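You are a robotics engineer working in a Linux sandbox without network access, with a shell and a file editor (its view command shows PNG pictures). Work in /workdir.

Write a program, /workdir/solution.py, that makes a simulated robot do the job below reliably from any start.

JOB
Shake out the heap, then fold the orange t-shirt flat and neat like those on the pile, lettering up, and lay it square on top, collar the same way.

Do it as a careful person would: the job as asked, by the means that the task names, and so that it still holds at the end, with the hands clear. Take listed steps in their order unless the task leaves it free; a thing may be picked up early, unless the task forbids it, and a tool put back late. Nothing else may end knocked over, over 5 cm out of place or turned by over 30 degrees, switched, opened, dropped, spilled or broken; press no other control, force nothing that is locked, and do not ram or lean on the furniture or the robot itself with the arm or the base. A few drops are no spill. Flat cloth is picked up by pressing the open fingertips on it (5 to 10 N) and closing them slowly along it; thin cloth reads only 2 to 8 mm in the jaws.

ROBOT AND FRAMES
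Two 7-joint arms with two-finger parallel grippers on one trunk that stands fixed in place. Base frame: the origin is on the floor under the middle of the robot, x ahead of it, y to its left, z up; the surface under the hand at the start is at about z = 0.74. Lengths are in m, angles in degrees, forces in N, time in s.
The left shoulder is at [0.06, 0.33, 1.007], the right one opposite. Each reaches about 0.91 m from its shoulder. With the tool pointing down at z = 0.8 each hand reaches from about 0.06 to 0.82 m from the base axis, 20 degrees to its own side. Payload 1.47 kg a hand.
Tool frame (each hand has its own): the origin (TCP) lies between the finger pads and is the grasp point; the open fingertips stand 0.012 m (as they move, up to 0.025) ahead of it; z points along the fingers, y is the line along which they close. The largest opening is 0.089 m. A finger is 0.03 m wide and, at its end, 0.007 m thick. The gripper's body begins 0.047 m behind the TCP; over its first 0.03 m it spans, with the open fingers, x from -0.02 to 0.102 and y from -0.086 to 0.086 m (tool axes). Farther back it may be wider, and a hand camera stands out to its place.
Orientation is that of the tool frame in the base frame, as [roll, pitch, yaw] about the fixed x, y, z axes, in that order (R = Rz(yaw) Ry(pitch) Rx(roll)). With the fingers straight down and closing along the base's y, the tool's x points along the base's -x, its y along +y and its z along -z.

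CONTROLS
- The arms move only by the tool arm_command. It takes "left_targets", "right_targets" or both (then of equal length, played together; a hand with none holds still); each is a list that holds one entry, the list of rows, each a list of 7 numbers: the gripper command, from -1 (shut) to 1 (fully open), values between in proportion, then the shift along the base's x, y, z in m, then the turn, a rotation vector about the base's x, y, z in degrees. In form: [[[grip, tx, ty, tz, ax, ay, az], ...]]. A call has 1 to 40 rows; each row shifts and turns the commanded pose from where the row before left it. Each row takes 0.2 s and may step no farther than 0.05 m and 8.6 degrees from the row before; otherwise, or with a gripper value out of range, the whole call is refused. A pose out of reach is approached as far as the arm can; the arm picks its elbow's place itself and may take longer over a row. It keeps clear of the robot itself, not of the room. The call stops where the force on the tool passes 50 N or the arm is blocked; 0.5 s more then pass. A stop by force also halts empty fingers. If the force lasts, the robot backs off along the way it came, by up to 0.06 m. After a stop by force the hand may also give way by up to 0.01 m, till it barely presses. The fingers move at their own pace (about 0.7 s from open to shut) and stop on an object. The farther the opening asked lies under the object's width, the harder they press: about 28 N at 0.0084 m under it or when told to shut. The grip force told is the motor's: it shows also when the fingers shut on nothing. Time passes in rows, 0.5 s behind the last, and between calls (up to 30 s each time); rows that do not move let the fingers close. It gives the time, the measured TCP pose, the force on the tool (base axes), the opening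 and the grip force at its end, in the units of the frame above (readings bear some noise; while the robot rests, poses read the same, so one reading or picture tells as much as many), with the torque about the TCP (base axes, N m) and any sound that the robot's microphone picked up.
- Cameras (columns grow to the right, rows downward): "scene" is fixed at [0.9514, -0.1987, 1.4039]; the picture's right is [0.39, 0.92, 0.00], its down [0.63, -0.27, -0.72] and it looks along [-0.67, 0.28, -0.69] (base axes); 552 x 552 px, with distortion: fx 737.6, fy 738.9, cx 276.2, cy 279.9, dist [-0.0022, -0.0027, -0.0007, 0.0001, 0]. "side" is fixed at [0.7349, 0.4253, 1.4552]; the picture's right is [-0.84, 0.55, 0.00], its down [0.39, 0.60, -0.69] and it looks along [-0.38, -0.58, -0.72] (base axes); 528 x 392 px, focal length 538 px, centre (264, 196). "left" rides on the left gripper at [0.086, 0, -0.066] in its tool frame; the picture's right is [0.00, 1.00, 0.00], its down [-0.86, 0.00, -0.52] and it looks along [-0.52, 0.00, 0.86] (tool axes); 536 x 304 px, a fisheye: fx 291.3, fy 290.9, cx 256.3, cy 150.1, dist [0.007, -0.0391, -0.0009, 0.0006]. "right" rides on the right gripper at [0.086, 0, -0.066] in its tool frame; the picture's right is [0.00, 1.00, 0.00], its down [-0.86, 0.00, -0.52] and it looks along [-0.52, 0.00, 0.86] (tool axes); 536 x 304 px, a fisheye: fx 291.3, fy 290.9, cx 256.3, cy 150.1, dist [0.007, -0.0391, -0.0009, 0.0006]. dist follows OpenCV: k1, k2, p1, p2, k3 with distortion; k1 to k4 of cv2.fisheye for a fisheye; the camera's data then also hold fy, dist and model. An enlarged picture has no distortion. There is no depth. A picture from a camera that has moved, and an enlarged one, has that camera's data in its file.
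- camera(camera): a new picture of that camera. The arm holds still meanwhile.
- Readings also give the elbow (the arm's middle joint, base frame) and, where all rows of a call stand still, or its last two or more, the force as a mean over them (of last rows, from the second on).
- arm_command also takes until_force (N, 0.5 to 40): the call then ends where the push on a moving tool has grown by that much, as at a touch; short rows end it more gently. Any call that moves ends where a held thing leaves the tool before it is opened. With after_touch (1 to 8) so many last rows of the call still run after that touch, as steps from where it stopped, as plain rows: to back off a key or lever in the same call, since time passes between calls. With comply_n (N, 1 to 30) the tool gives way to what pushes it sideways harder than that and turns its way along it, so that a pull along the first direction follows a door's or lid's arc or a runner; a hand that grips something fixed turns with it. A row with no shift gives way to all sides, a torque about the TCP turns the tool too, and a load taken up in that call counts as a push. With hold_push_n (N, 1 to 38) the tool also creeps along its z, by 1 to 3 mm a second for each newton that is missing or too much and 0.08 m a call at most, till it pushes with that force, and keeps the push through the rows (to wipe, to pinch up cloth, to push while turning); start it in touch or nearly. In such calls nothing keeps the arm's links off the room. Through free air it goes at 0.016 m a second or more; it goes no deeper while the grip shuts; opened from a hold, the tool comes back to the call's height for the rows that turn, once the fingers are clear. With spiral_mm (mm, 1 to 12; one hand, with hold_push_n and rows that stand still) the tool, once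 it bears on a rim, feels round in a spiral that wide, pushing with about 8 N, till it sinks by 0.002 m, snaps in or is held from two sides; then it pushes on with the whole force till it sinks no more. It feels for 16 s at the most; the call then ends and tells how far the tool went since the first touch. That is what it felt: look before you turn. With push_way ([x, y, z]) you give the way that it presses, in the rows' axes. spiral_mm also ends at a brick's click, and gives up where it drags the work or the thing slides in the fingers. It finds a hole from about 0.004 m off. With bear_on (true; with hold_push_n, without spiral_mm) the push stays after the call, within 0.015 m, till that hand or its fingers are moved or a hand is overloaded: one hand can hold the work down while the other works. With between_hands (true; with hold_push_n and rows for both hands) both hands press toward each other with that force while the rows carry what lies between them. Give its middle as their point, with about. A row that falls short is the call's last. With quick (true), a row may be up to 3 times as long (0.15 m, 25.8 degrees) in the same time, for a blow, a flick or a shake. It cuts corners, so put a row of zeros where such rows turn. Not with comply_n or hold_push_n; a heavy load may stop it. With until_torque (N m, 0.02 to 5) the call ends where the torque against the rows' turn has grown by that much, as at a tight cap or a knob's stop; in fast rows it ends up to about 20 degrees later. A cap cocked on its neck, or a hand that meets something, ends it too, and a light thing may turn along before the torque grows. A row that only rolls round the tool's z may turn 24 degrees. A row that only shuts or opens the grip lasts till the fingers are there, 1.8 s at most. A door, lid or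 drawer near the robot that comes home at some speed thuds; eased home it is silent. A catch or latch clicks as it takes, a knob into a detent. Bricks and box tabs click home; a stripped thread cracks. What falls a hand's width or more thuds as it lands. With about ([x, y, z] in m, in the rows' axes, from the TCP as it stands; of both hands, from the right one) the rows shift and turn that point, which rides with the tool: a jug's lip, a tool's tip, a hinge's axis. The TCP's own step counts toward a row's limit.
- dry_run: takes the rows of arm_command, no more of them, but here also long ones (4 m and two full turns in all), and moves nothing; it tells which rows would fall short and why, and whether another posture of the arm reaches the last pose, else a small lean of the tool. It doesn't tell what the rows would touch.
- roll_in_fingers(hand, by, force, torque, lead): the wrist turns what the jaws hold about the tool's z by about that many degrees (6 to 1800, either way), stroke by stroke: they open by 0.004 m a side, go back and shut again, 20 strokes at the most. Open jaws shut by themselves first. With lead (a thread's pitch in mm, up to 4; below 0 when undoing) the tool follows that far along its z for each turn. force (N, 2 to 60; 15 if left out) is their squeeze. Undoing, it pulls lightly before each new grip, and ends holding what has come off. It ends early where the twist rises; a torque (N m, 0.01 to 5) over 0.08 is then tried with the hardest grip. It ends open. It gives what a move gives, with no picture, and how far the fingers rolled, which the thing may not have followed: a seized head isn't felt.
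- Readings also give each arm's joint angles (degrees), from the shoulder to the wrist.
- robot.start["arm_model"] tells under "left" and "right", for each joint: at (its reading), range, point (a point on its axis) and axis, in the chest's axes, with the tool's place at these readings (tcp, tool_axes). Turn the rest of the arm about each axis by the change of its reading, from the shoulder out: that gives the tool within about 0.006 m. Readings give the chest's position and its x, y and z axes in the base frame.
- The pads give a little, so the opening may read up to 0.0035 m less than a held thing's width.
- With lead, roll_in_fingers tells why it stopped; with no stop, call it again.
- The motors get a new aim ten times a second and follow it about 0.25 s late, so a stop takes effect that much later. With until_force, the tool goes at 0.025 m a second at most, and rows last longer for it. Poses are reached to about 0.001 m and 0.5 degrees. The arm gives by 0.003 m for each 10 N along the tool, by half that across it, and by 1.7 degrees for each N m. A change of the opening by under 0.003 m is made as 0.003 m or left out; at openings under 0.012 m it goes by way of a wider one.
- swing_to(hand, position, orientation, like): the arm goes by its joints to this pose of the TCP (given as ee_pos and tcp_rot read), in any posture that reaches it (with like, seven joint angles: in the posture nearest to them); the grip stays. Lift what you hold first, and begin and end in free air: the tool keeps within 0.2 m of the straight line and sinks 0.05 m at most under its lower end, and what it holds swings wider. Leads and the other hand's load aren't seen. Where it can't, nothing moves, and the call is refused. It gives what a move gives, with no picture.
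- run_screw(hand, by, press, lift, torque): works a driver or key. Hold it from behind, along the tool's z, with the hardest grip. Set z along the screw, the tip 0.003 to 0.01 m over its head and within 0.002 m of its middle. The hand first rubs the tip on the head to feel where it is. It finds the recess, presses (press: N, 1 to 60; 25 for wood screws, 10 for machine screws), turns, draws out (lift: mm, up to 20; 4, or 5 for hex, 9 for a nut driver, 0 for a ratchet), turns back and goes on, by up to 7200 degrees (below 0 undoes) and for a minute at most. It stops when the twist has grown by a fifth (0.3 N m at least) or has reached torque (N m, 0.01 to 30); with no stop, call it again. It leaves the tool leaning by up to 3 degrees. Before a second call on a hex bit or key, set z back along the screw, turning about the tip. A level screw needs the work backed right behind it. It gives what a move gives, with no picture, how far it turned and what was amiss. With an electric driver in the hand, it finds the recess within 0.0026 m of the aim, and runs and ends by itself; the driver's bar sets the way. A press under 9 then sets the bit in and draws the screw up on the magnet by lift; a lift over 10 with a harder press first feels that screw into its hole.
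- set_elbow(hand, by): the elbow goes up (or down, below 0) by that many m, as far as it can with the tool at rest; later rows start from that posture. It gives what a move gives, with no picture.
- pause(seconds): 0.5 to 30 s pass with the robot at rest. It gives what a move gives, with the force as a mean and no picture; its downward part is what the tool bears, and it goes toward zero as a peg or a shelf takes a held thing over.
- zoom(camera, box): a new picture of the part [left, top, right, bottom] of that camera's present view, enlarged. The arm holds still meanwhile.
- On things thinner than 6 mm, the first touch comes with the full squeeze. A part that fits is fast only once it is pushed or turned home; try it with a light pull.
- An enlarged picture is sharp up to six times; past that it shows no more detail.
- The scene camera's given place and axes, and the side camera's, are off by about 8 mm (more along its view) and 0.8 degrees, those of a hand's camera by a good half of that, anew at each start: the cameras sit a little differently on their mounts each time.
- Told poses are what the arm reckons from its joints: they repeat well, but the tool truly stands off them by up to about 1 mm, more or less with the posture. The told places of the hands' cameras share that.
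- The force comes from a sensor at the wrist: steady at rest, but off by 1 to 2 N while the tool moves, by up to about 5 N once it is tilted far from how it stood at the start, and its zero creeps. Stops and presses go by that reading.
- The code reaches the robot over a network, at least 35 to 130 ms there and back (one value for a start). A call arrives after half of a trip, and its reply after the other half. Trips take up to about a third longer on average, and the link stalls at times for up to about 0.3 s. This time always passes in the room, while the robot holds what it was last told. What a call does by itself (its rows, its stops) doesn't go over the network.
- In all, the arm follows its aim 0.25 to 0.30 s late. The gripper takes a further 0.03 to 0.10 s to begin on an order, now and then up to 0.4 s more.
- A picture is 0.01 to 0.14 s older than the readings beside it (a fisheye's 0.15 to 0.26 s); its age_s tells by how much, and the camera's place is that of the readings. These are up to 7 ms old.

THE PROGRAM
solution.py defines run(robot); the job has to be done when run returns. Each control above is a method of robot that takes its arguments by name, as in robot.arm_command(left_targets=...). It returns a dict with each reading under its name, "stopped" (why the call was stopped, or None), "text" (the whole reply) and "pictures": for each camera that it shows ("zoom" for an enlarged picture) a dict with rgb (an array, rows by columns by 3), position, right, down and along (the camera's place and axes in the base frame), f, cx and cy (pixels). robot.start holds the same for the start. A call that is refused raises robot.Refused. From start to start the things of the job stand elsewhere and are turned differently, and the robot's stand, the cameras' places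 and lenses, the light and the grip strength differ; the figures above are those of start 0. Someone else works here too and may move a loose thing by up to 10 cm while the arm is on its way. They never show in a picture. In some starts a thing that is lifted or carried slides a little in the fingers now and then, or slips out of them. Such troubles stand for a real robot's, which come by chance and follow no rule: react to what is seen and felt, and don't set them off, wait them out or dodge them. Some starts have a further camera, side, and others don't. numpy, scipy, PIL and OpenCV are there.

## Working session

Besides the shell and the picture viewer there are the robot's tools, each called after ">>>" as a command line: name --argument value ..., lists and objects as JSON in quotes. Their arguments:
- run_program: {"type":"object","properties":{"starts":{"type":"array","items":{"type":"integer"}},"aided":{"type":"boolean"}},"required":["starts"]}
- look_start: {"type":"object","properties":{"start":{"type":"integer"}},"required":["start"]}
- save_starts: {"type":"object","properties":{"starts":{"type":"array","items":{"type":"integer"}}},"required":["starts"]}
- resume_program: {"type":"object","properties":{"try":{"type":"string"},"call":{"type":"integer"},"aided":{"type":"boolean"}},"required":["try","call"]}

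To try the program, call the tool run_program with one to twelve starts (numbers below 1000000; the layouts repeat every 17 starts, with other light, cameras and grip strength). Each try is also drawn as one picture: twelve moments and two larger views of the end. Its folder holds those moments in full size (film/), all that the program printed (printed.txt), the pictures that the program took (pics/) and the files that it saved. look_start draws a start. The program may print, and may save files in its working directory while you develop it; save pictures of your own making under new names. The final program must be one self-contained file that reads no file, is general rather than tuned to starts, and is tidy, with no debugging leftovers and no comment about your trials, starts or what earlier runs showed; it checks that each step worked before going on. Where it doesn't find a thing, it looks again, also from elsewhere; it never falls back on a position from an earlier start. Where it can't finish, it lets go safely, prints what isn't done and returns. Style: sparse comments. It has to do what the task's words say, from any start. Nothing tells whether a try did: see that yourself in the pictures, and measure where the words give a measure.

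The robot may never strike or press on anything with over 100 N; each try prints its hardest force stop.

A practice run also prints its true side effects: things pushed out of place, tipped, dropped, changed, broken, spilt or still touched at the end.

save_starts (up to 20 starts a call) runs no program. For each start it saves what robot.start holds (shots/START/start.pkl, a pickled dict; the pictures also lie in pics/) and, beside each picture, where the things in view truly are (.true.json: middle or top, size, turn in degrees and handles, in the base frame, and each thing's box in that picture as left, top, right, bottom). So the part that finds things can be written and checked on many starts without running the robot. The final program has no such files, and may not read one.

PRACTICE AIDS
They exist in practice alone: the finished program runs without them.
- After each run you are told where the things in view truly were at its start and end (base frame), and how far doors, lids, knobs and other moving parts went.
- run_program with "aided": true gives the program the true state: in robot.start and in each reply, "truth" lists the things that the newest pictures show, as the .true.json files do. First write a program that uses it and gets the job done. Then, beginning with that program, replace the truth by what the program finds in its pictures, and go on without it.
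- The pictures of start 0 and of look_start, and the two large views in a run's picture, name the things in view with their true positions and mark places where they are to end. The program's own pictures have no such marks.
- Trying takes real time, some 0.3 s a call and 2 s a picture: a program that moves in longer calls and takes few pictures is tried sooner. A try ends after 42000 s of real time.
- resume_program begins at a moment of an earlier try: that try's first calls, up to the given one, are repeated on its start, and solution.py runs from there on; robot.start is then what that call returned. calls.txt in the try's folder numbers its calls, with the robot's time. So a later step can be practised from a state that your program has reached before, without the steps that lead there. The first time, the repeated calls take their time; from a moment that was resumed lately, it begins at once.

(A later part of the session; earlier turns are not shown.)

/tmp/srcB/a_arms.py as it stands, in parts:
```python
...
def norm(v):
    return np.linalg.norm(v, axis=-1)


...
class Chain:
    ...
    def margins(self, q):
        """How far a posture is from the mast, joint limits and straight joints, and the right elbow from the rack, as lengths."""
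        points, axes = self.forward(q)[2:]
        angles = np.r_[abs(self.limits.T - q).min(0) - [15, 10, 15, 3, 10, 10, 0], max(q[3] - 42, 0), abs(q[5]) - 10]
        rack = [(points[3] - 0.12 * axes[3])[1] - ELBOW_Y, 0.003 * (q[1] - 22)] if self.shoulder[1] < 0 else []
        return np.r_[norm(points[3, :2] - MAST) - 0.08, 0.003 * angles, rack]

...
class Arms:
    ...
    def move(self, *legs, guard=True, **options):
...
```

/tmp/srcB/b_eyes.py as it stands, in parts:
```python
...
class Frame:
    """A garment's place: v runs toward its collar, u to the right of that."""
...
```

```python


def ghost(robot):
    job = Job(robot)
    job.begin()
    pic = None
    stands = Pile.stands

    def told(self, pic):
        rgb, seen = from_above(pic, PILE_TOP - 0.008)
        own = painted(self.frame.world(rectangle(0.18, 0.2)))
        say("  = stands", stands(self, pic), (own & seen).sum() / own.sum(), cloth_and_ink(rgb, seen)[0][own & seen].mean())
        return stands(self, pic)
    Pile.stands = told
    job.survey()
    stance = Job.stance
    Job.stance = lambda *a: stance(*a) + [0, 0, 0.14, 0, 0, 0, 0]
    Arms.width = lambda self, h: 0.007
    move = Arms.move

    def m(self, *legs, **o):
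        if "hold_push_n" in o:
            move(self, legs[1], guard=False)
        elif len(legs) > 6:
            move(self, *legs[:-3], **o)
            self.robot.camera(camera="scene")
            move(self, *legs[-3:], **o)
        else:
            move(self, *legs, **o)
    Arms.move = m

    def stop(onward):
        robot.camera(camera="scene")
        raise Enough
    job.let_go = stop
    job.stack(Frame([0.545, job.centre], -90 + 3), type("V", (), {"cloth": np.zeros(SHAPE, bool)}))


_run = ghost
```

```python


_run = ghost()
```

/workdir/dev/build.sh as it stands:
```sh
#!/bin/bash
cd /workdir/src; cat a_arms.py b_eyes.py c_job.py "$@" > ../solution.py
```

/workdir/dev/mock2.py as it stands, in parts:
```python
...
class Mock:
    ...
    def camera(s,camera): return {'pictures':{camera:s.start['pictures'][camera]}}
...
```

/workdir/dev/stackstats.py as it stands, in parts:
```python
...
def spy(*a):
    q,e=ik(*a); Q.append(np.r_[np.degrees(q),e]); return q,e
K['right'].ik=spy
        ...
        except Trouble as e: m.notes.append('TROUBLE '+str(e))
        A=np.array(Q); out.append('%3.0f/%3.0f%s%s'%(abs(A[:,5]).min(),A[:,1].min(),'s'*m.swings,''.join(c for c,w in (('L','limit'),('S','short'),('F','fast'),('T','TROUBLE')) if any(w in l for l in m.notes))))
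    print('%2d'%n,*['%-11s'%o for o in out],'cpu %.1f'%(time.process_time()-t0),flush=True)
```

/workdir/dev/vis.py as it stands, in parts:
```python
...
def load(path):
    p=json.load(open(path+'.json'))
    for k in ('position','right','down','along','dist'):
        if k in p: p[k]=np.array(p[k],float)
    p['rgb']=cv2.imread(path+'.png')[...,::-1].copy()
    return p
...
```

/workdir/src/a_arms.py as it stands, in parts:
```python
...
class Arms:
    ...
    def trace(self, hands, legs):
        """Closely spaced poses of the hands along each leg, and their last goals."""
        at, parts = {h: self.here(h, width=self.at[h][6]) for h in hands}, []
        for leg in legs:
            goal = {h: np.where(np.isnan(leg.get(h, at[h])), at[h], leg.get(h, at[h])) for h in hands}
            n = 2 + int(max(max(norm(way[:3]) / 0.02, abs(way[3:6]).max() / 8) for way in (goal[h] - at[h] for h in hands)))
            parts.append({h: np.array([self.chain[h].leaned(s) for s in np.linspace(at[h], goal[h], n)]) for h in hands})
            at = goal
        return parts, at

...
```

```bash
cd /workdir; python - <<'EOF'
p='dev/stackstats.py'; s=open(p).read()
s=s.replace("Q.append(np.r_[np.degrees(q),e])","Q.append(np.r_[np.degrees(q),e,np.linalg.norm(K['right'].fk(q)[2][3,:2]-[-0.09,0])])")
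s=s.replace("'%3.0f/%3.0f%s%s'%(abs(A[:,5]).min(),A[:,1].min(),","'%2.0f/%2.0f/%3.0f%s%s'%(abs(A[:,5]).min(),A[:,1].min(),1000*A[:,8].min(),").replace("%-11s","%-13s")
open(p,'w').write(s)
EOF
rm -rf /tmp/srcB; cp -r src /tmp/srcB; sed -i 's/np.r_\[norm(points\[3, :2\] - MAST) - 0.08,/np.r_[2 * (norm(points[3, :2] - MAST) - 0.088),/' /tmp/srcB/a_arms.py; diff src/a_arms.py /tmp/srcB/a_arms.py
export OMP_NUM_THREADS=1; for s in src /tmp/srcB; do echo "== $s  (min |q6| / min q2 / mast mm)"; (python dev/stackstats.py $s 0 8 > /tmp/s0.txt 2>&1 & python dev/stackstats.py $s 1 8 > /tmp/s1.txt 2>&1; wait); sort -n /tmp/s0.txt /tmp/s1.txt; done
```

```text
113c113
<         return np.r_[norm(points[3, :2] - MAST) - 0.08, 0.003 * angles, rack]
---
>         return np.r_[2 * (norm(points[3, :2] - MAST) - 0.088), 0.003 * angles, rack]
== src  (min |q6| / min q2 / mast mm)
 0 32/43/ 71s    24/41/ 85     25/41/ 76s    29/42/ 72     28/42/ 78     32/43/ 71s    32/43/ 73s    14/31/ 89     cpu 1.3
 1 17/35/104sF   21/40/ 81sF   25/44/ 76sF   21/39/ 88sF   20/38/ 86sF   20/38/ 89F    32/44/ 72F    21/40/ 83sF   cpu 1.3
 2 19/39/ 82s    11/29/100     19/40/ 86s    13/34/102s    15/35/ 94s    24/47/ 81s    20/42/ 92s    19/38/ 93s    cpu 1.3
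 3 24/39/ 78s    16/31/ 86s    19/35/ 85     31/43/ 76s    17/33/ 85s    30/44/ 76s    29/43/ 78     31/44/ 73s    cpu 1.3
 4 32/44/ 70S    31/44/ 70sS   28/42/ 75S    11/25/ 88sS   33/44/ 76S    15/29/ 86S    17/30/ 95sS   24/37/ 81sLS  cpu 1.8
 5 23/38/ 81     18/32/ 83s    26/41/ 78s    30/44/ 77s    31/44/ 71s    26/42/ 73s    31/43/ 81s    29/42/ 70     cpu 1.4
 6 13/43/ 86s     5/33/ 97s     7/35/ 99     15/45/ 85s     6/34/ 93s    22/43/ 74s    12/39/ 90     11/40/ 88s    cpu 1.2
 7 31/37/ 76s    30/34/ 86s    24/30/ 85     28/33/ 80s    31/35/ 82s    27/31/ 77s    29/32/ 85s    32/37/ 74s    cpu 1.4
 8 32/39/ 84s    30/36/ 78     28/35/ 81s    25/32/ 81s    29/36/ 82s    32/40/ 74     33/41/ 73s    33/40/ 74s    cpu 1.3
 9 26/41/ 80     28/43/ 81s    29/43/ 73s    19/34/ 93s    28/43/ 81s    26/41/ 83s    25/41/ 82     29/43/ 74     cpu 1.3
10 33/44/ 68     21/39/ 84s    31/44/ 73s    25/44/ 83s    20/37/ 98s    25/41/ 89s    20/38/ 87s    22/39/ 86s    cpu 1.2
11 19/25/ 86s    20/26/ 93s    33/36/ 76     32/35/ 77s    32/36/ 75s    35/39/ 71     21/26/ 98s    29/33/ 75     cpu 1.4
12 27/42/ 80s    27/45/ 74s    30/43/ 81     18/35/ 87s    16/32/ 92s    13/30/ 97     22/40/ 89s    32/43/ 71s    cpu 1.2
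13 27/42/ 76     15/30/ 87s    30/43/ 82     16/31/ 87s    23/39/ 79s    26/42/ 77s    18/34/ 98     34/44/ 71     cpu 1.4
14 27/33/ 84     32/39/ 77s    32/39/ 73s    32/38/ 78s    26/33/ 80s    31/38/ 78s    33/39/ 75s    23/30/ 84s    cpu 1.2
15 16/30/ 89     27/41/ 74s    30/44/ 77s    22/37/ 97s    27/41/ 79s    19/35/ 96s    20/36/ 89     27/41/ 83s    cpu 1.4
16 26/35/ 81s    33/42/ 71s    31/41/ 79s    20/32/ 88s    33/42/ 71s    34/44/ 70     20/31/ 82s    32/41/ 78s    cpu 1.3
== /tmp/srcB  (min |q6| / min q2 / mast mm)
 0 11/24/ 94     24/41/ 85     25/41/ 76s    29/42/ 72     28/42/ 78     10/26/ 94s     7/24/100     14/31/ 89     cpu 1.2
 1 17/35/104sF   21/40/ 81sF   25/44/ 76sF   21/39/ 88sF   20/38/ 86sF   20/38/ 89F    12/27/ 94sF   21/40/ 83sF   cpu 1.2
 2 19/39/ 82s    11/29/100     19/40/ 86s    13/34/102s    15/35/ 94s    24/47/ 81s    20/42/ 92s    19/38/ 93s    cpu 1.2
 3 16/31/ 87s    16/31/ 86s    19/35/ 85     31/43/ 76s    17/33/ 85s    30/44/ 76s    29/43/ 78     14/28/ 90s    cpu 1.2
 4  8/19/ 88sLSF  6/16/ 91LSF  28/42/ 75S    11/25/ 88sS   10/22/105sS   15/29/ 86S    17/30/ 95sS   24/37/ 81sLS  cpu 1.7
 5 23/38/ 81     18/32/ 83s    26/41/ 78s    30/44/ 77s    31/44/ 71s    26/42/ 73s    31/43/ 81s    29/42/ 70     cpu 1.3
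 6 13/43/ 86s     5/33/ 97s     7/35/ 99     15/45/ 85s     6/34/ 93s     3/29/105     12/39/ 90     11/40/ 88s    cpu 1.1
 7 31/37/ 76s    30/34/ 86s    24/30/ 85     28/33/ 80s    31/35/ 82s    27/31/ 77s    29/32/ 85s    32/37/ 74s    cpu 1.3
 8 18/27/107s    30/36/ 78     19/27/ 94s    23/30/ 84s    29/36/ 82s    32/40/ 74     33/41/ 73s    31/38/ 76s    cpu 1.2
 9 26/41/ 80     16/29/103     26/42/ 76s    19/34/ 93s    16/27/106s    26/41/ 83s    25/41/ 82     29/43/ 74     cpu 1.2
10 11/27/ 87s    21/39/ 84s    12/29/ 91s    25/44/ 83s    20/37/ 98s    25/41/ 89s    20/38/ 87s    22/39/ 86s    cpu 1.1
11 19/25/ 86s    20/26/ 93s    33/36/ 76     32/35/ 77s    32/36/ 75s    32/36/ 73s    21/26/ 98s    29/33/ 75     cpu 1.3
12 12/26/ 98s    27/45/ 74s    30/43/ 81     18/35/ 87s    16/32/ 92s    13/30/ 97     22/40/ 89s    10/25/ 96s    cpu 1.1
13 27/42/ 76     15/30/ 87s    30/43/ 82     16/31/ 87s    23/39/ 79s    14/28/ 91s    18/34/ 98     14/28/ 95s    cpu 1.2
14 27/33/ 84     32/39/ 77s    16/26/ 90s    32/38/ 78s    26/33/ 80s    31/38/ 78s    33/39/ 75s    23/30/ 84s    cpu 1.3
15 16/30/ 89     27/41/ 74s    13/28/ 98s    22/37/ 97s    27/41/ 79s    19/35/ 96s    20/36/ 89     27/41/ 83s    cpu 1.3
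16 26/35/ 81s    33/42/ 71s    30/39/ 81s    20/32/ 88s    14/25/ 89     34/44/ 70     20/31/ 82s    32/41/ 78s    cpu 1.3
```

```bash
cd /workdir; python - <<'EOF'
p='src/v_ghost.py'; s=open(p).read()
s=s.replace("""            move(self, *legs[:-3], **o)
            self.robot.camera(camera="scene")
            move(self, *legs[-3:], **o)
""","""            for leg in legs:
                move(self, leg, guard=False)
""").replace("""        robot.camera(camera="scene")
        raise Enough""","        raise Enough").replace("Frame([0.545, job.centre], -90 + 3)","Frame([0.557 - 0.03 * (_N % 2), job.centre - 0.01], -90 + 3)")
s=s.replace("[0, 0, 0.14, 0, 0, 0, 0]","[0, 0, 0.11, 0, 0, 0, 0]")
open(p,'w').write(s)
EOF
dev/build.sh z_dev.py v_ghost.py
```

```text
(no output)
```

>>> run_program --starts '[0,1,3,4,5,7,8,9,10,11,14,16]' --aided true

```text
start 0: the program ran to its end; ended at 43 s after 25 calls; force stops 0; side effects: none; picture: runs/023_start0/film.png
truly, at the start (base frame, m): orange t-shirt middle [0.559, 0.04, 0.775], its own corners (two of the hem, then the upper outer ends) [[0.64, 0.036, 0.742], [0.564, 0.017, 0.741], [0.542, 0.138, 0.741], [0.62, -0.033, 0.743]], the middle of its top edge [0.468, 0.093, 0.741], 17% lying open; folded orange t-shirt middle [0.516, 0.367, 0.771], turned -92.0 degrees; folded orange t-shirt middle [0.522, 0.367, 0.75], turned -93.0 degrees
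truly, at the end (base frame, m): orange t-shirt middle [0.559, 0.04, 0.775], its own corners (two of the hem, then the upper outer ends) [[0.64, 0.036, 0.742], [0.564, 0.017, 0.741], [0.542, 0.138, 0.741], [0.62, -0.033, 0.743]], the middle of its top edge [0.468, 0.093, 0.741], 17% lying open; folded orange t-shirt middle [0.516, 0.367, 0.771], turned -92.0 degrees; folded orange t-shirt middle [0.522, 0.367, 0.75], turned -93.0 degrees

start 1: the program ran to its end; ended at 44 s after 26 calls; force stops 0; side effects: none; picture: runs/023_start1/film.png
truly, at the start (base frame, m): orange t-shirt middle [0.559, 0.04, 0.775], its own corners (two of the hem, then the upper outer ends) [[0.64, 0.035, 0.742], [0.564, 0.017, 0.741], [0.542, 0.138, 0.741], [0.62, -0.033, 0.743]], the middle of its top edge [0.468, 0.093, 0.741], 17% lying open; folded orange t-shirt middle [0.512, 0.411, 0.771], turned -84.0 degrees; folded orange t-shirt middle [0.522, 0.418, 0.75], turned -85.0 degrees
truly, at the end (base frame, m): orange t-shirt middle [0.559, 0.04, 0.775], its own corners (two of the hem, then the upper outer ends) [[0.64, 0.035, 0.742], [0.564, 0.017, 0.741], [0.542, 0.138, 0.741], [0.62, -0.033, 0.743]], the middle of its top edge [0.468, 0.093, 0.741], 17% lying open; folded orange t-shirt middle [0.512, 0.411, 0.771], turned -84.0 degrees; folded orange t-shirt middle [0.522, 0.418, 0.75], turned -85.0 degrees

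start 3: the program ran to its end; ended at 40 s after 25 calls; force stops 0; side effects: none; picture: runs/023_start3/film.png
truly, at the start (base frame, m): orange t-shirt middle [0.559, 0.04, 0.775], its own corners (two of the hem, then the upper outer ends) [[0.64, 0.035, 0.742], [0.564, 0.017, 0.741], [0.542, 0.138, 0.741], [0.62, -0.033, 0.743]], the middle of its top edge [0.468, 0.093, 0.741], 17% lying open; folded orange t-shirt middle [0.522, 0.354, 0.771], turned -85.0 degrees; folded orange t-shirt middle [0.532, 0.36, 0.75], turned -87.0 degrees
truly, at the end (base frame, m): orange t-shirt middle [0.559, 0.04, 0.775], its own corners (two of the hem, then the upper outer ends) [[0.64, 0.035, 0.742], [0.564, 0.017, 0.741], [0.542, 0.138, 0.741], [0.62, -0.033, 0.743]], the middle of its top edge [0.468, 0.093, 0.741], 17% lying open; folded orange t-shirt middle [0.522, 0.354, 0.771], turned -85.0 degrees; folded orange t-shirt middle [0.532, 0.36, 0.75], turned -87.0 degrees

start 4: the program ran to its end; ended at 40 s after 25 calls; force stops 0; side effects: none; picture: runs/023_start4/film.png
truly, at the start (base frame, m): orange t-shirt middle [0.559, 0.04, 0.775], its own corners (two of the hem, then the upper outer ends) [[0.64, 0.035, 0.742], [0.564, 0.017, 0.741], [0.542, 0.138, 0.741], [0.62, -0.033, 0.743]], the middle of its top edge [0.468, 0.093, 0.741], 17% lying open; folded orange t-shirt middle [0.494, 0.378, 0.771], turned -68.0 degrees; folded orange t-shirt middle [0.501, 0.383, 0.75], turned -69.0 degrees
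truly, at the end (base frame, m): orange t-shirt middle [0.559, 0.04, 0.775], its own corners (two of the hem, then the upper outer ends) [[0.64, 0.035, 0.742], [0.564, 0.017, 0.741], [0.542, 0.138, 0.741], [0.62, -0.033, 0.743]], the middle of its top edge [0.468, 0.093, 0.741], 17% lying open; folded orange t-shirt middle [0.494, 0.378, 0.771], turned -68.0 degrees; folded orange t-shirt middle [0.501, 0.383, 0.75], turned -69.0 degrees

start 5: the program ran to its end; ended at 32 s after 20 calls; force stops 0; side effects: none; picture: runs/023_start5/film.png
truly, at the start (base frame, m): orange t-shirt middle [0.559, 0.04, 0.775], its own corners (two of the hem, then the upper outer ends) [[0.64, 0.036, 0.742], [0.564, 0.017, 0.741], [0.542, 0.138, 0.741], [0.62, -0.033, 0.743]], the middle of its top edge [0.468, 0.093, 0.741], 17% lying open; folded orange t-shirt middle [0.504, 0.374, 0.771], turned -71.0 degrees; folded orange t-shirt middle [0.511, 0.382, 0.75], turned -73.0 degrees
truly, at the end (base frame, m): orange t-shirt middle [0.559, 0.04, 0.775], its own corners (two of the hem, then the upper outer ends) [[0.64, 0.036, 0.742], [0.564, 0.017, 0.741], [0.542, 0.138, 0.741], [0.62, -0.033, 0.743]], the middle of its top edge [0.468, 0.093, 0.741], 17% lying open; folded orange t-shirt middle [0.504, 0.374, 0.771], turned -71.0 degrees; folded orange t-shirt middle [0.511, 0.382, 0.75], turned -73.0 degrees
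CRASH

start 7: the program ran to its end; ended at 44 s after 24 calls; force stops 0; side effects: none; picture: runs/023_start7/film.png
truly, at the start (base frame, m): orange t-shirt middle [0.527, 0.01, 0.775], its own corners (two of the hem, then the upper outer ends) [[0.446, 0.015, 0.742], [0.522, 0.033, 0.741], [0.544, -0.088, 0.741], [0.466, 0.083, 0.743]], the middle of its top edge [0.618, -0.043, 0.741], 17% lying open; folded orange t-shirt middle [0.437, 0.335, 0.771], turned -89.0 degrees; folded orange t-shirt middle [0.443, 0.337, 0.75], turned -90.0 degrees
truly, at the end (base frame, m): orange t-shirt middle [0.527, 0.01, 0.775], its own corners (two of the hem, then the upper outer ends) [[0.446, 0.015, 0.742], [0.522, 0.033, 0.741], [0.544, -0.088, 0.741], [0.466, 0.083, 0.743]], the middle of its top edge [0.618, -0.043, 0.741], 17% lying open; folded orange t-shirt middle [0.437, 0.335, 0.771], turned -89.0 degrees; folded orange t-shirt middle [0.443, 0.337, 0.75], turned -90.0 degrees

start 8: the program ran to its end; ended at 43 s after 24 calls; force stops 0; side effects: none; picture: runs/023_start8/film.png
truly, at the start (base frame, m): orange t-shirt middle [0.527, 0.01, 0.775], its own corners (two of the hem, then the upper outer ends) [[0.446, 0.015, 0.742], [0.522, 0.033, 0.741], [0.544, -0.088, 0.741], [0.466, 0.083, 0.743]], the middle of its top edge [0.618, -0.043, 0.741], 17% lying open; folded orange t-shirt middle [0.39, 0.35, 0.771], turned -93.0 degrees; folded orange t-shirt middle [0.396, 0.349, 0.75], turned -95.0 degrees
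truly, at the end (base frame, m): orange t-shirt middle [0.527, 0.01, 0.775], its own corners (two of the hem, then the upper outer ends) [[0.446, 0.015, 0.742], [0.522, 0.033, 0.741], [0.544, -0.088, 0.741], [0.466, 0.083, 0.743]], the middle of its top edge [0.618, -0.043, 0.741], 17% lying open; folded orange t-shirt middle [0.39, 0.35, 0.771], turned -93.0 degrees; folded orange t-shirt middle [0.396, 0.349, 0.75], turned -95.0 degrees

start 9: the program ran to its end; ended at 38 s after 24 calls; force stops 0; side effects: none; picture: runs/023_start9/film.png
truly, at the start (base frame, m): orange t-shirt middle [0.527, 0.01, 0.775], its own corners (two of the hem, then the upper outer ends) [[0.446, 0.015, 0.742], [0.522, 0.033, 0.741], [0.544, -0.088, 0.741], [0.466, 0.083, 0.743]], the middle of its top edge [0.618, -0.043, 0.741], 17% lying open; folded orange t-shirt middle [0.419, 0.319, 0.771], turned -105.0 degrees; folded orange t-shirt middle [0.426, 0.314, 0.75], turned -106.0 degrees
truly, at the end (base frame, m): orange t-shirt middle [0.527, 0.01, 0.775], its own corners (two of the hem, then the upper outer ends) [[0.446, 0.015, 0.742], [0.522, 0.033, 0.741], [0.544, -0.088, 0.741], [0.466, 0.083, 0.743]], the middle of its top edge [0.618, -0.043, 0.741], 17% lying open; folded orange t-shirt middle [0.419, 0.319, 0.771], turned -105.0 degrees; folded orange t-shirt middle [0.426, 0.314, 0.75], turned -106.0 degrees

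start 10: the program ran to its end; ended at 44 s after 24 calls; force stops 0; side effects: none; picture: runs/023_start10/film.png
truly, at the start (base frame, m): orange t-shirt middle [0.559, 0.04, 0.775], its own corners (two of the hem, then the upper outer ends) [[0.64, 0.035, 0.742], [0.564, 0.017, 0.741], [0.542, 0.138, 0.741], [0.62, -0.033, 0.743]], the middle of its top edge [0.468, 0.093, 0.741], 17% lying open; folded orange t-shirt middle [0.53, 0.368, 0.771], turned -96.0 degrees; folded orange t-shirt middle [0.536, 0.364, 0.75], turned -97.0 degrees
truly, at the end (base frame, m): orange t-shirt middle [0.559, 0.04, 0.775], its own corners (two of the hem, then the upper outer ends) [[0.64, 0.035, 0.742], [0.564, 0.017, 0.741], [0.542, 0.138, 0.741], [0.62, -0.033, 0.743]], the middle of its top edge [0.468, 0.093, 0.741], 17% lying open; folded orange t-shirt middle [0.53, 0.368, 0.771], turned -96.0 degrees; folded orange t-shirt middle [0.536, 0.364, 0.75], turned -97.0 degrees

start 11: the program ran to its end; ended at 41 s after 25 calls; force stops 0; side effects: none; picture: runs/023_start11/film.png
truly, at the start (base frame, m): orange t-shirt middle [0.527, 0.01, 0.775], its own corners (two of the hem, then the upper outer ends) [[0.446, 0.015, 0.742], [0.522, 0.033, 0.741], [0.544, -0.088, 0.741], [0.466, 0.083, 0.743]], the middle of its top edge [0.618, -0.043, 0.741], 17% lying open; folded orange t-shirt middle [0.435, 0.34, 0.771], turned -78.0 degrees; folded orange t-shirt middle [0.443, 0.349, 0.75], turned -79.0 degrees
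truly, at the end (base frame, m): orange t-shirt middle [0.527, 0.01, 0.775], its own corners (two of the hem, then the upper outer ends) [[0.446, 0.015, 0.742], [0.522, 0.033, 0.741], [0.544, -0.088, 0.741], [0.466, 0.083, 0.743]], the middle of its top edge [0.618, -0.043, 0.741], 17% lying open; folded orange t-shirt middle [0.435, 0.34, 0.771], turned -78.0 degrees; folded orange t-shirt middle [0.443, 0.349, 0.75], turned -79.0 degrees

start 14: the program ran to its end; ended at 41 s after 24 calls; force stops 0; side effects: none; picture: runs/023_start14/film.png
truly, at the start (base frame, m): orange t-shirt middle [0.527, 0.01, 0.775], its own corners (two of the hem, then the upper outer ends) [[0.446, 0.015, 0.742], [0.522, 0.033, 0.741], [0.544, -0.088, 0.741], [0.466, 0.083, 0.743]], the middle of its top edge [0.618, -0.043, 0.741], 17% lying open; folded orange t-shirt middle [0.428, 0.335, 0.771], turned -94.0 degrees; folded orange t-shirt middle [0.434, 0.333, 0.75], turned -95.0 degrees
truly, at the end (base frame, m): orange t-shirt middle [0.527, 0.01, 0.775], its own corners (two of the hem, then the upper outer ends) [[0.446, 0.015, 0.742], [0.522, 0.033, 0.741], [0.544, -0.088, 0.741], [0.466, 0.083, 0.743]], the middle of its top edge [0.618, -0.043, 0.741], 17% lying open; folded orange t-shirt middle [0.428, 0.335, 0.771], turned -94.0 degrees; folded orange t-shirt middle [0.434, 0.333, 0.75], turned -95.0 degrees

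start 16: the program ran to its end; ended at 39 s after 24 calls; force stops 0; side effects: none; picture: runs/023_start16/film.png
truly, at the start (base frame, m): orange t-shirt middle [0.558, 0.062, 0.777], its own corners (two of the hem, then the upper outer ends) [[0.546, 0.13, 0.742], [0.576, 0.086, 0.742], [0.568, -0.047, 0.741], [0.495, 0.076, 0.745]], the middle of its top edge [0.551, 0.028, 0.798], 17% lying open; folded orange t-shirt middle [0.464, 0.328, 0.771], turned -98.0 degrees; folded orange t-shirt middle [0.47, 0.322, 0.75], turned -100.0 degrees
truly, at the end (base frame, m): orange t-shirt middle [0.558, 0.062, 0.777], its own corners (two of the hem, then the upper outer ends) [[0.546, 0.13, 0.742], [0.576, 0.086, 0.742], [0.568, -0.047, 0.741], [0.495, 0.076, 0.745]], the middle of its top edge [0.551, 0.028, 0.798], 17% lying open; folded orange t-shirt middle [0.464, 0.328, 0.771], turned -98.0 degrees; folded orange t-shirt middle [0.47, 0.322, 0.75], turned -100.0 degrees
```

```bash
cd /workdir; awk '/^> pinch/{f=1} f{print}' runs/023_start5/log.txt | cut -c1-220; cat > /tmp/g.py <<'EOF'
import pickle,glob,numpy as np,re,sys
for f in sorted(glob.glob(f'/workdir/runs/{sys.argv[1]}_*/dump.pkl'),key=lambda f:int(re.search(r'start(\d+)',f)[1])):
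    calls=pickle.load(open(f,'rb'))[0]; print(f[14:-9]); t=None
    i=max(k for k,c in enumerate(calls) if c[0]=='zoom')
    for name,kw,r in calls[i+1:]:
        if 'right_elbow' in r:
            e=np.array(r['right_elbow']); n=len(next((v[0] for a,v in kw.items() if a.endswith('targets')),[]))
            print('   %-8s n=%2d dt %.1f'%(name[:8],n,r['clock']-(t or r['clock'])),np.round(r['right_joint angles']).astype(int),'mast %.0f'%(1000*np.linalg.norm(e[:2]-[-0.09,0])),r['right_ee_pos'],(r['stopped'] or '')[:80],[l[:100] for l in r['text'].splitlines() if not l.startswith(("left_", "right_", "clock", "chest", "left joints", "right joints", "hardest", "stops so", "stopped"))] or ''); t=r['clock']
EOF
python /tmp/g.py 023
```

```text
> pinch {'left': [0.579, -0.028], 'right': [0.465, -0.034]} {'left': 3, 'right': 3}
[14 t=18.8] arm_command 9 {} 
    l p=[0.578, -0.032, 0.877] w=0.0647 f=[-0.1, 0.2, -0.1] q=[43, 37, -11, 81, 7, 63, 34] room 0.116
    r p=[0.465, -0.034, 0.88] w=0.0647 f=[0.8, 0.4, 1.0] q=[128, 64, -90, 134, 74, 42, -8] room 0.016 gap 0.054
[15 t=22.4] arm_command 8 {} 
    l p=[0.579, -0.031, 0.877] w=0.0000 f=[-0.2, 0.3, 0.2] q=[43, 37, -11, 81, 8, 63, 34] room 0.116
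    r p=[0.465, -0.034, 0.88] w=0.0000 f=[1.0, 0.5, 1.0] q=[128, 63, -90, 134, 74, 42, -8] room 0.016 gap 0.054
[16 t=24.9] arm_command 3 {} 
    l p=[0.586, -0.028, 1.024] w=0.0000 f=[-0.2, -0.2, 0.0] q=[36, 37, -9, 56, 14, 88, 31] room 0.043
    r p=[0.452, -0.036, 1.022] w=0.0000 f=[0.9, 0.4, 1.6] q=[147, 63, -104, 142, 61, 23, 3] room 0.038 gap 0.129
[17 t=27.0] arm_command 3 {} 
    l p=[0.59, 0.098, 1.037] w=0.0000 f=[0.0, 0.3, -0.1] q=[27, 31, -14, 63, 17, 96, 45] room 0.063
    r p=[0.472, 0.031, 1.03] w=0.0000 f=[1.0, 0.1, 0.9] q=[151, 24, -101, 135, 70, -1, -41] room -0.028 gap 0.156
[18 t=28.6] arm_command 3 {} 
    l p=[0.583, 0.218, 1.042] w=0.0000 f=[-0.1, 0.3, -0.3] q=[23, 18, -20, 83, 18, 88, 58] room 0.123
    r p=[0.506, 0.105, 1.037] w=0.0000 f=[1.5, 0.1, 0.7] q=[155, -13, -105, 126, 29, -4, -42] room -0.104 gap 0.156
[19 t=30.6] arm_command 2 {} 
    l p=[0.567, 0.326, 1.049] w=0.0000 f=[-0.1, 0.1, -0.1] q=[19, 8, -27, 94, 18, 82, 71] room 0.157
    r p=[0.549, 0.192, 1.044] w=0.0000 f=[1.5, -0.5, -0.5] q=[174, -37, -120, 95, 13, 22, -56] room -0.176 gap 0.154
[20 t=32.2] arm_command 3 {} 
    l p=[0.549, 0.385, 1.053] w=0.0000 f=[-0.3, -0.2, 0.1] q=[18, -12, -27, 120, 6, 54, 87] room 0.131
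    r p=[0.568, 0.24, 1.047] w=0.0000 f=[1.5, -0.5, -0.6] q=[175, -70, -95, 77, -47, 37, -43] room -0.276 gap 0.160
    ! right hand out of reach, approached as far as the arm can: row 2 (row 2: joint 1 at its end (1 is at the shoulder); short by 0.018 m and 7.0 degrees)
TROUBLE in stack : a hand fell short of its place
Traceback (most recent call last):
  File "solution.py", line 1222, in run
    _run(spy)
    ~~~~^^^^^
  File "solution.py", line 1263, in ghost
    job.stack(Frame([0.557 - 0.03 * (_N % 2), job.centre - 0.01], -90 + 3), type("V", (), {"cloth": np.zeros(SHAPE, bool)}))
    ~~~~~~~~~^^^^^^^^^^^^^^^^^^^^^^^^^^^^^^^^^^^^^^^^^^^^^^^^^^^^^^^^^^^^^^^^^^^^^^^^^^^^^^^^^^^^^^^^^^^^^^^^^^^^^^^^^^^^^^^
  File "solution.py", line 1176, in g
    out = f(self, *a, **k)
  File "solution.py", line 1016, in stack
    self.arms.move(*legs)
    ~~~~~~~~~~~~~~^^^^^^^
  File "solution.py", line 1255, in m
    move(self, leg, guard=False)
    ~~~~^^^^^^^^^^^^^^^^^^^^^^^^
  File "solution.py", line 221, in move
    raise Trouble("a hand fell short of its place")
<run_path>.Trouble: a hand fell short of its place

023_start0
   arm_comm n= 9 dt 0.0 [121  61 -86 127  72  40  -7] mast 104 [0.4957, -0.0187, 0.8797]  
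   arm_comm n= 8 dt 4.4 [121  61 -86 127  72  40  -6] mast 104 [0.4958, -0.0186, 0.8799]  
   arm_comm n= 2 dt 1.9 [ 137   70 -101  136   72   29   -5] mast 109 [0.4827, -0.0229, 1.0219]  
   arm_comm n= 2 dt 1.7 [132  48 -95 125  94  24 -52] mast 143 [0.4985, 0.0605, 1.0324]  
   arm_comm n= 2 dt 1.8 [108  39 -81 106  98  44 -79] mast 191 [0.5338, 0.1527, 1.0424]  
   arm_comm n= 3 dt 2.2 [ 70  54 -61  62  99  72 -82] mast 302 [0.5753, 0.2612, 1.0532]  
   arm_comm n= 2 dt 1.8 [  66   63  -60   50  105   52 -104] mast 318 [0.6444, 0.2895, 1.0481]  
   arm_comm n= 6 dt 2.5 [  66   64  -60   50  105   52 -104] mast 321 [0.6461, 0.2895, 1.0469]  
   arm_comm n= 1 dt 1.2 [ 65  65 -61  50 105  61 -91] mast 325 [0.6234, 0.2903, 1.0196]  
   arm_comm n= 4 dt 1.7 [  84   59  -52   85  114   58 -104] mast 231 [0.4851, 0.2901, 0.847]  
   arm_comm n= 2 dt 1.0 [  92   55  -51   95  118   53 -110] mast 193 [0.4258, 0.2894, 0.8249]  
023_start1
   arm_comm n= 9 dt 0.0 [127  65 -89 129  72  44  -3] mast 92 [0.4655, -0.0014, 0.8815]  
   arm_comm n= 8 dt 4.4 [127  65 -88 129  72  43  -3] mast 92 [0.4658, -0.0011, 0.8812]  
   arm_comm n= 3 dt 2.5 [ 145   61 -101  138   53   22   11] mast 148 [0.4527, -0.0043, 1.0216]  
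   arm_comm n= 2 dt 1.8 [142  30 -92 133  56   1 -19] mast 213 [0.47, 0.0652, 1.0297]  
   arm_comm n= 4 dt 1.6 [ 84  10 -33 117  66   2 -60] mast 303 [0.5007, 0.1374, 1.0385]  
   arm_comm n= 2 dt 1.2 [ 67  26 -26  91  73  32 -79] mast 299 [0.5398, 0.2212, 1.0445]  
   arm_comm n= 3 dt 1.5 [ 53  51 -19  50  70  50 -93] mast 345 [0.5775, 0.3145, 1.0515]  
   arm_comm n= 3 dt 2.3 [  57   61  -18   44  125   22 -174] mast 331 [0.6237, 0.3506, 1.0458]  
   arm_comm n= 6 dt 2.7 [  57   61  -18   44  126   23 -175] mast 332 [0.6236, 0.3524, 1.0429]  
   arm_comm n= 2 dt 1.1 [  61   60  -28   48   87   34 -120] mast 323 [0.6002, 0.3481, 1.0173]  
   arm_comm n= 4 dt 1.6 [  62   57  -20   68   89   47 -103] mast 309 [0.4876, 0.3335, 0.847]  
   arm_comm n= 2 dt 1.0 [  68   51  -19   82   96   42 -112] mast 279 [0.4286, 0.3261, 0.8253]  
023_start3
   arm_comm n= 9 dt 0.0 [128  63 -90 134  75  41  -8] mast 97 [0.4664, -0.0321, 0.8801]  
   arm_comm n= 8 dt 4.2 [128  63 -90 133  74  42  -8] mast 97 [0.4662, -0.0318, 0.88]  
   arm_comm n= 3 dt 1.5 [ 147   64 -104  142   61   23    3] mast 152 [0.4519, -0.0331, 1.0225]  
   arm_comm n= 2 dt 1.0 [146  31 -98 135  70   3 -34] mast 215 [0.4733, 0.0293, 1.0297]  
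   arm_comm n= 3 dt 1.4 [106   7 -57 121  78   4 -73] mast 309 [0.5044, 0.0945, 1.0375]  
   arm_comm n= 2 dt 1.0 [ 84  25 -51  99  82  41 -86] mast 275 [0.5446, 0.1692, 1.0443]  
   arm_comm n= 3 dt 1.2 [ 54  53 -39  50  84  72 -82] mast 356 [0.5876, 0.257, 1.0546]  
   arm_comm n= 2 dt 1.9 [  59   59  -41   49   94   45 -117] mast 338 [0.6459, 0.2934, 1.0458]  
   arm_comm n= 6 dt 2.6 [  59   58  -40   49   94   46 -117] mast 340 [0.6467, 0.2915, 1.0465]  
   arm_comm n= 1 dt 1.0 [  58   58  -39   51   90   53 -104] mast 341 [0.6245, 0.2897, 1.0188]  
   arm_comm n= 4 dt 2.2 [  69   52  -33   82   98   54 -110] mast 288 [0.495, 0.2784, 0.8478]  
   arm_comm n= 2 dt 1.8 [  74   46  -30   94  103   49 -118] mast 264 [0.4364, 0.2701, 0.8233]  
023_start4
   arm_comm n= 9 dt 0.0 [121  60 -87 129  73  40  -9] mast 104 [0.4957, -0.0322, 0.8805]  
   arm_comm n= 8 dt 3.2 [121  60 -87 129  73  40  -9] mast 104 [0.4956, -0.0321, 0.8804]  
   arm_comm n= 3 dt 1.2 [ 138   69 -102  137   72   29   -6] mast 112 [0.4814, -0.0328, 1.0228]  
   arm_comm n= 2 dt 1.9 [136  48 -99 130  95  24 -54] mast 148 [0.4933, 0.0336, 1.0295]  
   arm_comm n= 2 dt 1.1 [118  37 -88 116  99  41 -82] mast 189 [0.5184, 0.1103, 1.0377]  
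   arm_comm n= 2 dt 1.8 [ 84  44 -68  86  98  69 -90] mast 251 [0.5526, 0.1995, 1.0437]  
   arm_comm n= 3 dt 2.2 [  64   61  -58   50  107   70 -121] mast 327 [0.5824, 0.3031, 1.0505]  
   arm_comm n= 3 dt 1.8 [  72   78  -70   52  175   52 -176] mast 294 [0.6206, 0.3524, 1.0442]  
   arm_comm n= 6 dt 1.8 [  72   78  -70   52  175   52 -175] mast 293 [0.6206, 0.3521, 1.0449]  
   arm_comm n= 2 dt 1.0 [  71   75  -76   52  139   63 -141] mast 300 [0.5972, 0.3416, 1.0147]  
   arm_comm n= 4 dt 1.4 [  74   78  -70   63  123   88 -104] mast 284 [0.4932, 0.2992, 0.8478]  
   arm_comm n= 2 dt 1.8 [  86   74  -69   82  122   90 -112] mast 225 [0.4407, 0.277, 0.8236]  
023_start5
   arm_comm n= 9 dt 0.0 [128  64 -90 134  74  42  -8] mast 95 [0.4648, -0.0342, 0.8802]  
   arm_comm n= 8 dt 3.6 [128  63 -90 134  74  42  -8] mast 97 [0.4653, -0.0339, 0.8802]  
   arm_comm n= 3 dt 2.5 [ 147   63 -104  142   61   23    3] mast 152 [0.4525, -0.0356, 1.0217]  
   arm_comm n= 3 dt 2.1 [ 151   24 -101  135   70   -1  -41] mast 245 [0.4717, 0.0308, 1.0304]  
   arm_comm n= 3 dt 1.6 [ 155  -13 -105  126   29   -4  -42] mast 399 [0.5059, 0.1054, 1.0374]  
   arm_comm n= 2 dt 2.0 [ 174  -37 -120   95   13   22  -56] mast 464 [0.5493, 0.192, 1.0444]  
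   arm_comm n= 3 dt 1.6 [175 -70 -95  77 -47  37 -43] mast 525 [0.568, 0.2396, 1.0472]  ['right hand out of reach, approached as far as the arm can: row 2 (row 2: joint 1 at its end (1 is at']
023_start7
   arm_comm n= 9 dt 0.0 [128  61 -91 137  76  41 -13] mast 102 [0.4653, -0.0608, 0.8801]  
   arm_comm n= 8 dt 3.8 [129  62 -91 137  76  40 -13] mast 101 [0.4661, -0.0612, 0.88]  
   arm_comm n= 2 dt 2.3 [ 147   67 -106  145   68   26   -4] mast 149 [0.4522, -0.0615, 1.0216]  
   arm_comm n= 2 dt 1.3 [ 151   39 -106  137   90   15  -54] mast 203 [0.4529, 0.0229, 1.0319]  
   arm_comm n= 2 dt 1.1 [131  22 -90 120  90  28 -83] mast 242 [0.4711, 0.1199, 1.0431]  
   arm_comm n= 3 dt 2.0 [ 88  37 -62  89  91  64 -90] mast 245 [0.4974, 0.2311, 1.0525]  
   arm_comm n= 2 dt 1.9 [ 62  56 -53  54  94  70 -80] mast 330 [0.5943, 0.2638, 1.0508]  
   arm_comm n= 6 dt 2.7 [ 62  56 -53  53  94  70 -80] mast 333 [0.5967, 0.2618, 1.0487]  
   arm_comm n= 1 dt 1.7 [ 69  53 -55  66  96  68 -86] mast 300 [0.5729, 0.2604, 1.0204]  
   arm_comm n= 4 dt 2.2 [  94   46  -49  104  115   51 -114] mast 197 [0.4056, 0.2631, 0.8461]  
   arm_comm n= 2 dt 2.1 [ 100   43  -46  111  122   46 -120] mast 179 [0.3451, 0.2627, 0.8249]  
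023_start8
   arm_comm n= 9 dt 0.0 [122  67 -90 132  79  46 -14] mast 91 [0.4956, -0.0567, 0.8804]  
   arm_comm n= 8 dt 4.3 [122  66 -90 132  80  45 -16] mast 92 [0.4955, -0.0572, 0.8804]  
   arm_comm n= 2 dt 1.8 [ 137   76 -104  140   80   35  -12] mast 102 [0.4826, -0.0588, 1.0218]  
   arm_comm n= 2 dt 1.3 [ 141   63 -106  136   98   37  -48] mast 132 [0.4566, 0.0315, 1.0328]  
   arm_comm n= 2 dt 1.7 [ 134   52 -102  124  105   50  -74] mast 136 [0.4449, 0.1284, 1.0427]  
   arm_comm n= 2 dt 1.8 [109  48 -85  99 103  69 -87] mast 166 [0.4446, 0.2401, 1.0517]  
   arm_comm n= 2 dt 1.8 [ 83  56 -75  73 107  73 -81] mast 246 [0.5436, 0.2665, 1.0509]  
   arm_comm n= 6 dt 2.6 [ 83  56 -75  73 107  73 -81] mast 246 [0.5457, 0.2654, 1.0493]  
   arm_comm n= 1 dt 1.6 [ 89  55 -74  82 108  70 -86] mast 220 [0.5206, 0.2654, 1.0193]  
   arm_comm n= 4 dt 2.1 [ 115   58  -67  110  128   56 -104] mast 114 [0.3566, 0.2773, 0.8478]  
   arm_comm n= 2 dt 1.2 [ 123   57  -65  114  133   51 -106] mast 101 [0.2949, 0.2808, 0.8246]  
023_start9
   arm_comm n= 9 dt 0.0 [129  67 -94 140  81  46 -17] mast 91 [0.4654, -0.0859, 0.8812]  
   arm_comm n= 8 dt 4.2 [128  67 -94 140  81  46 -17] mast 91 [0.4662, -0.0858, 0.8803]  
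   arm_comm n= 2 dt 1.4 [ 147   69 -108  148   73   28  -11] mast 151 [0.4514, -0.0856, 1.0227]  
   arm_comm n= 2 dt 1.0 [ 151   53 -108  141   89   23  -43] mast 180 [0.4407, 0.0019, 1.0327]  
   arm_comm n= 2 dt 1.1 [ 144   41 -103  129   98   32  -71] mast 185 [0.4402, 0.097, 1.0424]  
   arm_comm n= 2 dt 1.3 [118  35 -83 109  95  49 -84] mast 192 [0.4492, 0.1992, 1.0517]  
   arm_comm n= 2 dt 1.8 [ 92  44 -72  90  98  58 -83] mast 224 [0.5508, 0.2044, 1.0503]  
   arm_comm n= 6 dt 2.6 [ 91  44 -72  90  98  59 -83] mast 226 [0.5532, 0.2029, 1.0495]  
   arm_comm n= 1 dt 1.6 [ 96  43 -71  96 100  55 -87] mast 210 [0.529, 0.2081, 1.0193]  
   arm_comm n= 4 dt 1.5 [ 115   50  -61  113  131   41 -105] mast 129 [0.3693, 0.2531, 0.8472]  
   arm_comm n= 2 dt 1.2 [ 121   51  -59  113  138   35 -108] mast 115 [0.3109, 0.2691, 0.8253]  
023_start10
   arm_comm n= 9 dt 0.0 [121  61 -87 128  72  40  -8] mast 103 [0.4965, -0.0242, 0.8805]  
   arm_comm n= 8 dt 4.5 [121  61 -87 128  72  41  -7] mast 102 [0.4957, -0.0235, 0.8808]  
   arm_comm n= 3 dt 2.2 [ 137   70 -101  136   73   29   -6] mast 110 [0.4825, -0.0269, 1.0214]  
   arm_comm n= 2 dt 2.2 [132  50 -95 125  93  24 -48] mast 137 [0.5006, 0.059, 1.0323]  
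   arm_comm n= 2 dt 1.1 [110  42 -82 106  98  42 -75] mast 180 [0.5346, 0.1521, 1.0422]  
   arm_comm n= 3 dt 2.1 [ 75  53 -64  67  99  68 -80] mast 281 [0.5767, 0.2575, 1.0523]  
   arm_comm n= 2 dt 1.9 [ 65  64 -62  49 103  53 -91] mast 323 [0.6516, 0.2796, 1.0504]  
   arm_comm n= 6 dt 1.9 [ 65  64 -62  49 103  53 -91] mast 324 [0.6521, 0.2804, 1.048]  
   arm_comm n= 1 dt 1.7 [ 64  64 -61  50 105  61 -81] mast 326 [0.6295, 0.2837, 1.0207]  
   arm_comm n= 4 dt 2.5 [  86   60  -53   85  116   53 -100] mast 219 [0.491, 0.2963, 0.8469]  
   arm_comm n= 2 dt 1.2 [  95   58  -52   93  122   48 -106] mast 179 [0.4291, 0.3023, 0.8248]  
023_start11
   arm_comm n= 9 dt 0.0 [129  62 -92 138  77  41 -14] mast 101 [0.4649, -0.069, 0.8801]  
   arm_comm n= 8 dt 4.5 [129  62 -92 138  76  41 -13] mast 101 [0.4657, -0.0677, 0.8802]  
   arm_comm n= 2 dt 1.9 [ 148   67 -106  146   70   25   -7] mast 152 [0.4516, -0.0694, 1.0211]  
   arm_comm n= 2 dt 1.1 [ 152   44 -107  140   89   16  -49] mast 194 [0.4531, -0.0034, 1.0301]  
   arm_comm n= 2 dt 1.8 [ 144   28 -104  129   95   28  -80] mast 227 [0.4676, 0.0693, 1.0377]  
   arm_comm n= 3 dt 2.0 [106  25 -74 109  88  49 -92] mast 245 [0.4891, 0.1551, 1.0453]  
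   arm_comm n= 3 dt 2.1 [ 72  46 -56  69  92  79 -92] mast 291 [0.5145, 0.2535, 1.0536]  
   arm_comm n= 2 dt 1.2 [  64   59  -52   51  100   62 -110] mast 325 [0.5979, 0.3016, 1.047]  
   arm_comm n= 6 dt 2.6 [  63   59  -52   50   99   62 -110] mast 326 [0.5978, 0.3017, 1.0478]  
   arm_comm n= 1 dt 1.7 [ 62  61 -54  50 100  70 -97] mast 330 [0.5768, 0.2982, 1.02]  
   arm_comm n= 4 dt 2.3 [  85   49  -48   96  106   64 -116] mast 229 [0.4216, 0.2617, 0.8478]  
   arm_comm n= 2 dt 1.3 [  92   44  -46  108  110   60 -123] mast 204 [0.3604, 0.249, 0.8242]  
023_start14
   arm_comm n= 9 dt 0.0 [122  59 -88 133  75  39 -14] mast 108 [0.4962, -0.0623, 0.8805]  
   arm_comm n= 8 dt 2.3 [121  59 -88 133  75  39 -14] mast 109 [0.4963, -0.0624, 0.8806]  
   arm_comm n= 2 dt 1.8 [ 139   68 -104  141   75   28  -12] mast 118 [0.4823, -0.0661, 1.022]  
   arm_comm n= 2 dt 1.9 [ 143   52 -104  135   96   27  -53] mast 155 [0.4678, 0.021, 1.0318]  
   arm_comm n= 2 dt 1.9 [131  39 -97 122 100  41 -79] mast 176 [0.4693, 0.1167, 1.042]  
   arm_comm n= 2 dt 1.1 [ 99  40 -75  95  96  65 -89] mast 208 [0.4799, 0.2252, 1.0533]  
   arm_comm n= 2 dt 1.9 [ 74  54 -66  67 101  71 -82] mast 284 [0.5785, 0.2522, 1.05]  
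   arm_comm n= 6 dt 2.7 [ 74  54 -66  68 101  71 -82] mast 284 [0.5796, 0.2498, 1.0497]  
   arm_comm n= 1 dt 1.2 [ 80  52 -64  76 102  68 -87] mast 259 [0.5552, 0.252, 1.0194]  
   arm_comm n= 4 dt 2.3 [ 105   50  -59  108  122   52 -110] mast 156 [0.3925, 0.2617, 0.8492]  
   arm_comm n= 2 dt 1.3 [ 111   48  -56  113  128   48 -114] mast 138 [0.3292, 0.2665, 0.8238]  
023_start16
   arm_comm n= 9 dt 0.0 [121  59 -88 132  74  39 -12] mast 108 [0.496, -0.0507, 0.8808]  
   arm_comm n= 8 dt 4.3 [121  60 -88 131  74  39 -12] mast 107 [0.4957, -0.05, 0.8804]  
   arm_comm n= 2 dt 1.9 [ 138   68 -103  139   75   28  -10] mast 114 [0.4828, -0.0517, 1.0212]  
   arm_comm n= 2 dt 1.8 [ 140   51 -102  132   93   25  -49] mast 149 [0.4784, 0.0278, 1.0333]  
   arm_comm n= 2 dt 1.1 [127  39 -94 120  99  39 -77] mast 175 [0.4876, 0.1153, 1.042]  
   arm_comm n= 2 dt 1.1 [ 97  41 -74  94  97  62 -87] mast 215 [0.5081, 0.2141, 1.0528]  
   arm_comm n= 2 dt 1.9 [ 71  54 -65  66 101  69 -80] mast 295 [0.6082, 0.2319, 1.0501]  
   arm_comm n= 6 dt 2.5 [ 71  54 -65  66 101  69 -80] mast 296 [0.6101, 0.2292, 1.0492]  
   arm_comm n= 1 dt 1.2 [ 78  52 -64  76 102  65 -85] mast 269 [0.584, 0.2337, 1.0199]  
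   arm_comm n= 4 dt 2.2 [ 101   52  -58  105  123   50 -108] mast 165 [0.424, 0.2557, 0.8481]  
   arm_comm n= 2 dt 1.2 [ 108   50  -55  110  129   45 -112] mast 143 [0.362, 0.2654, 0.8241]  
```

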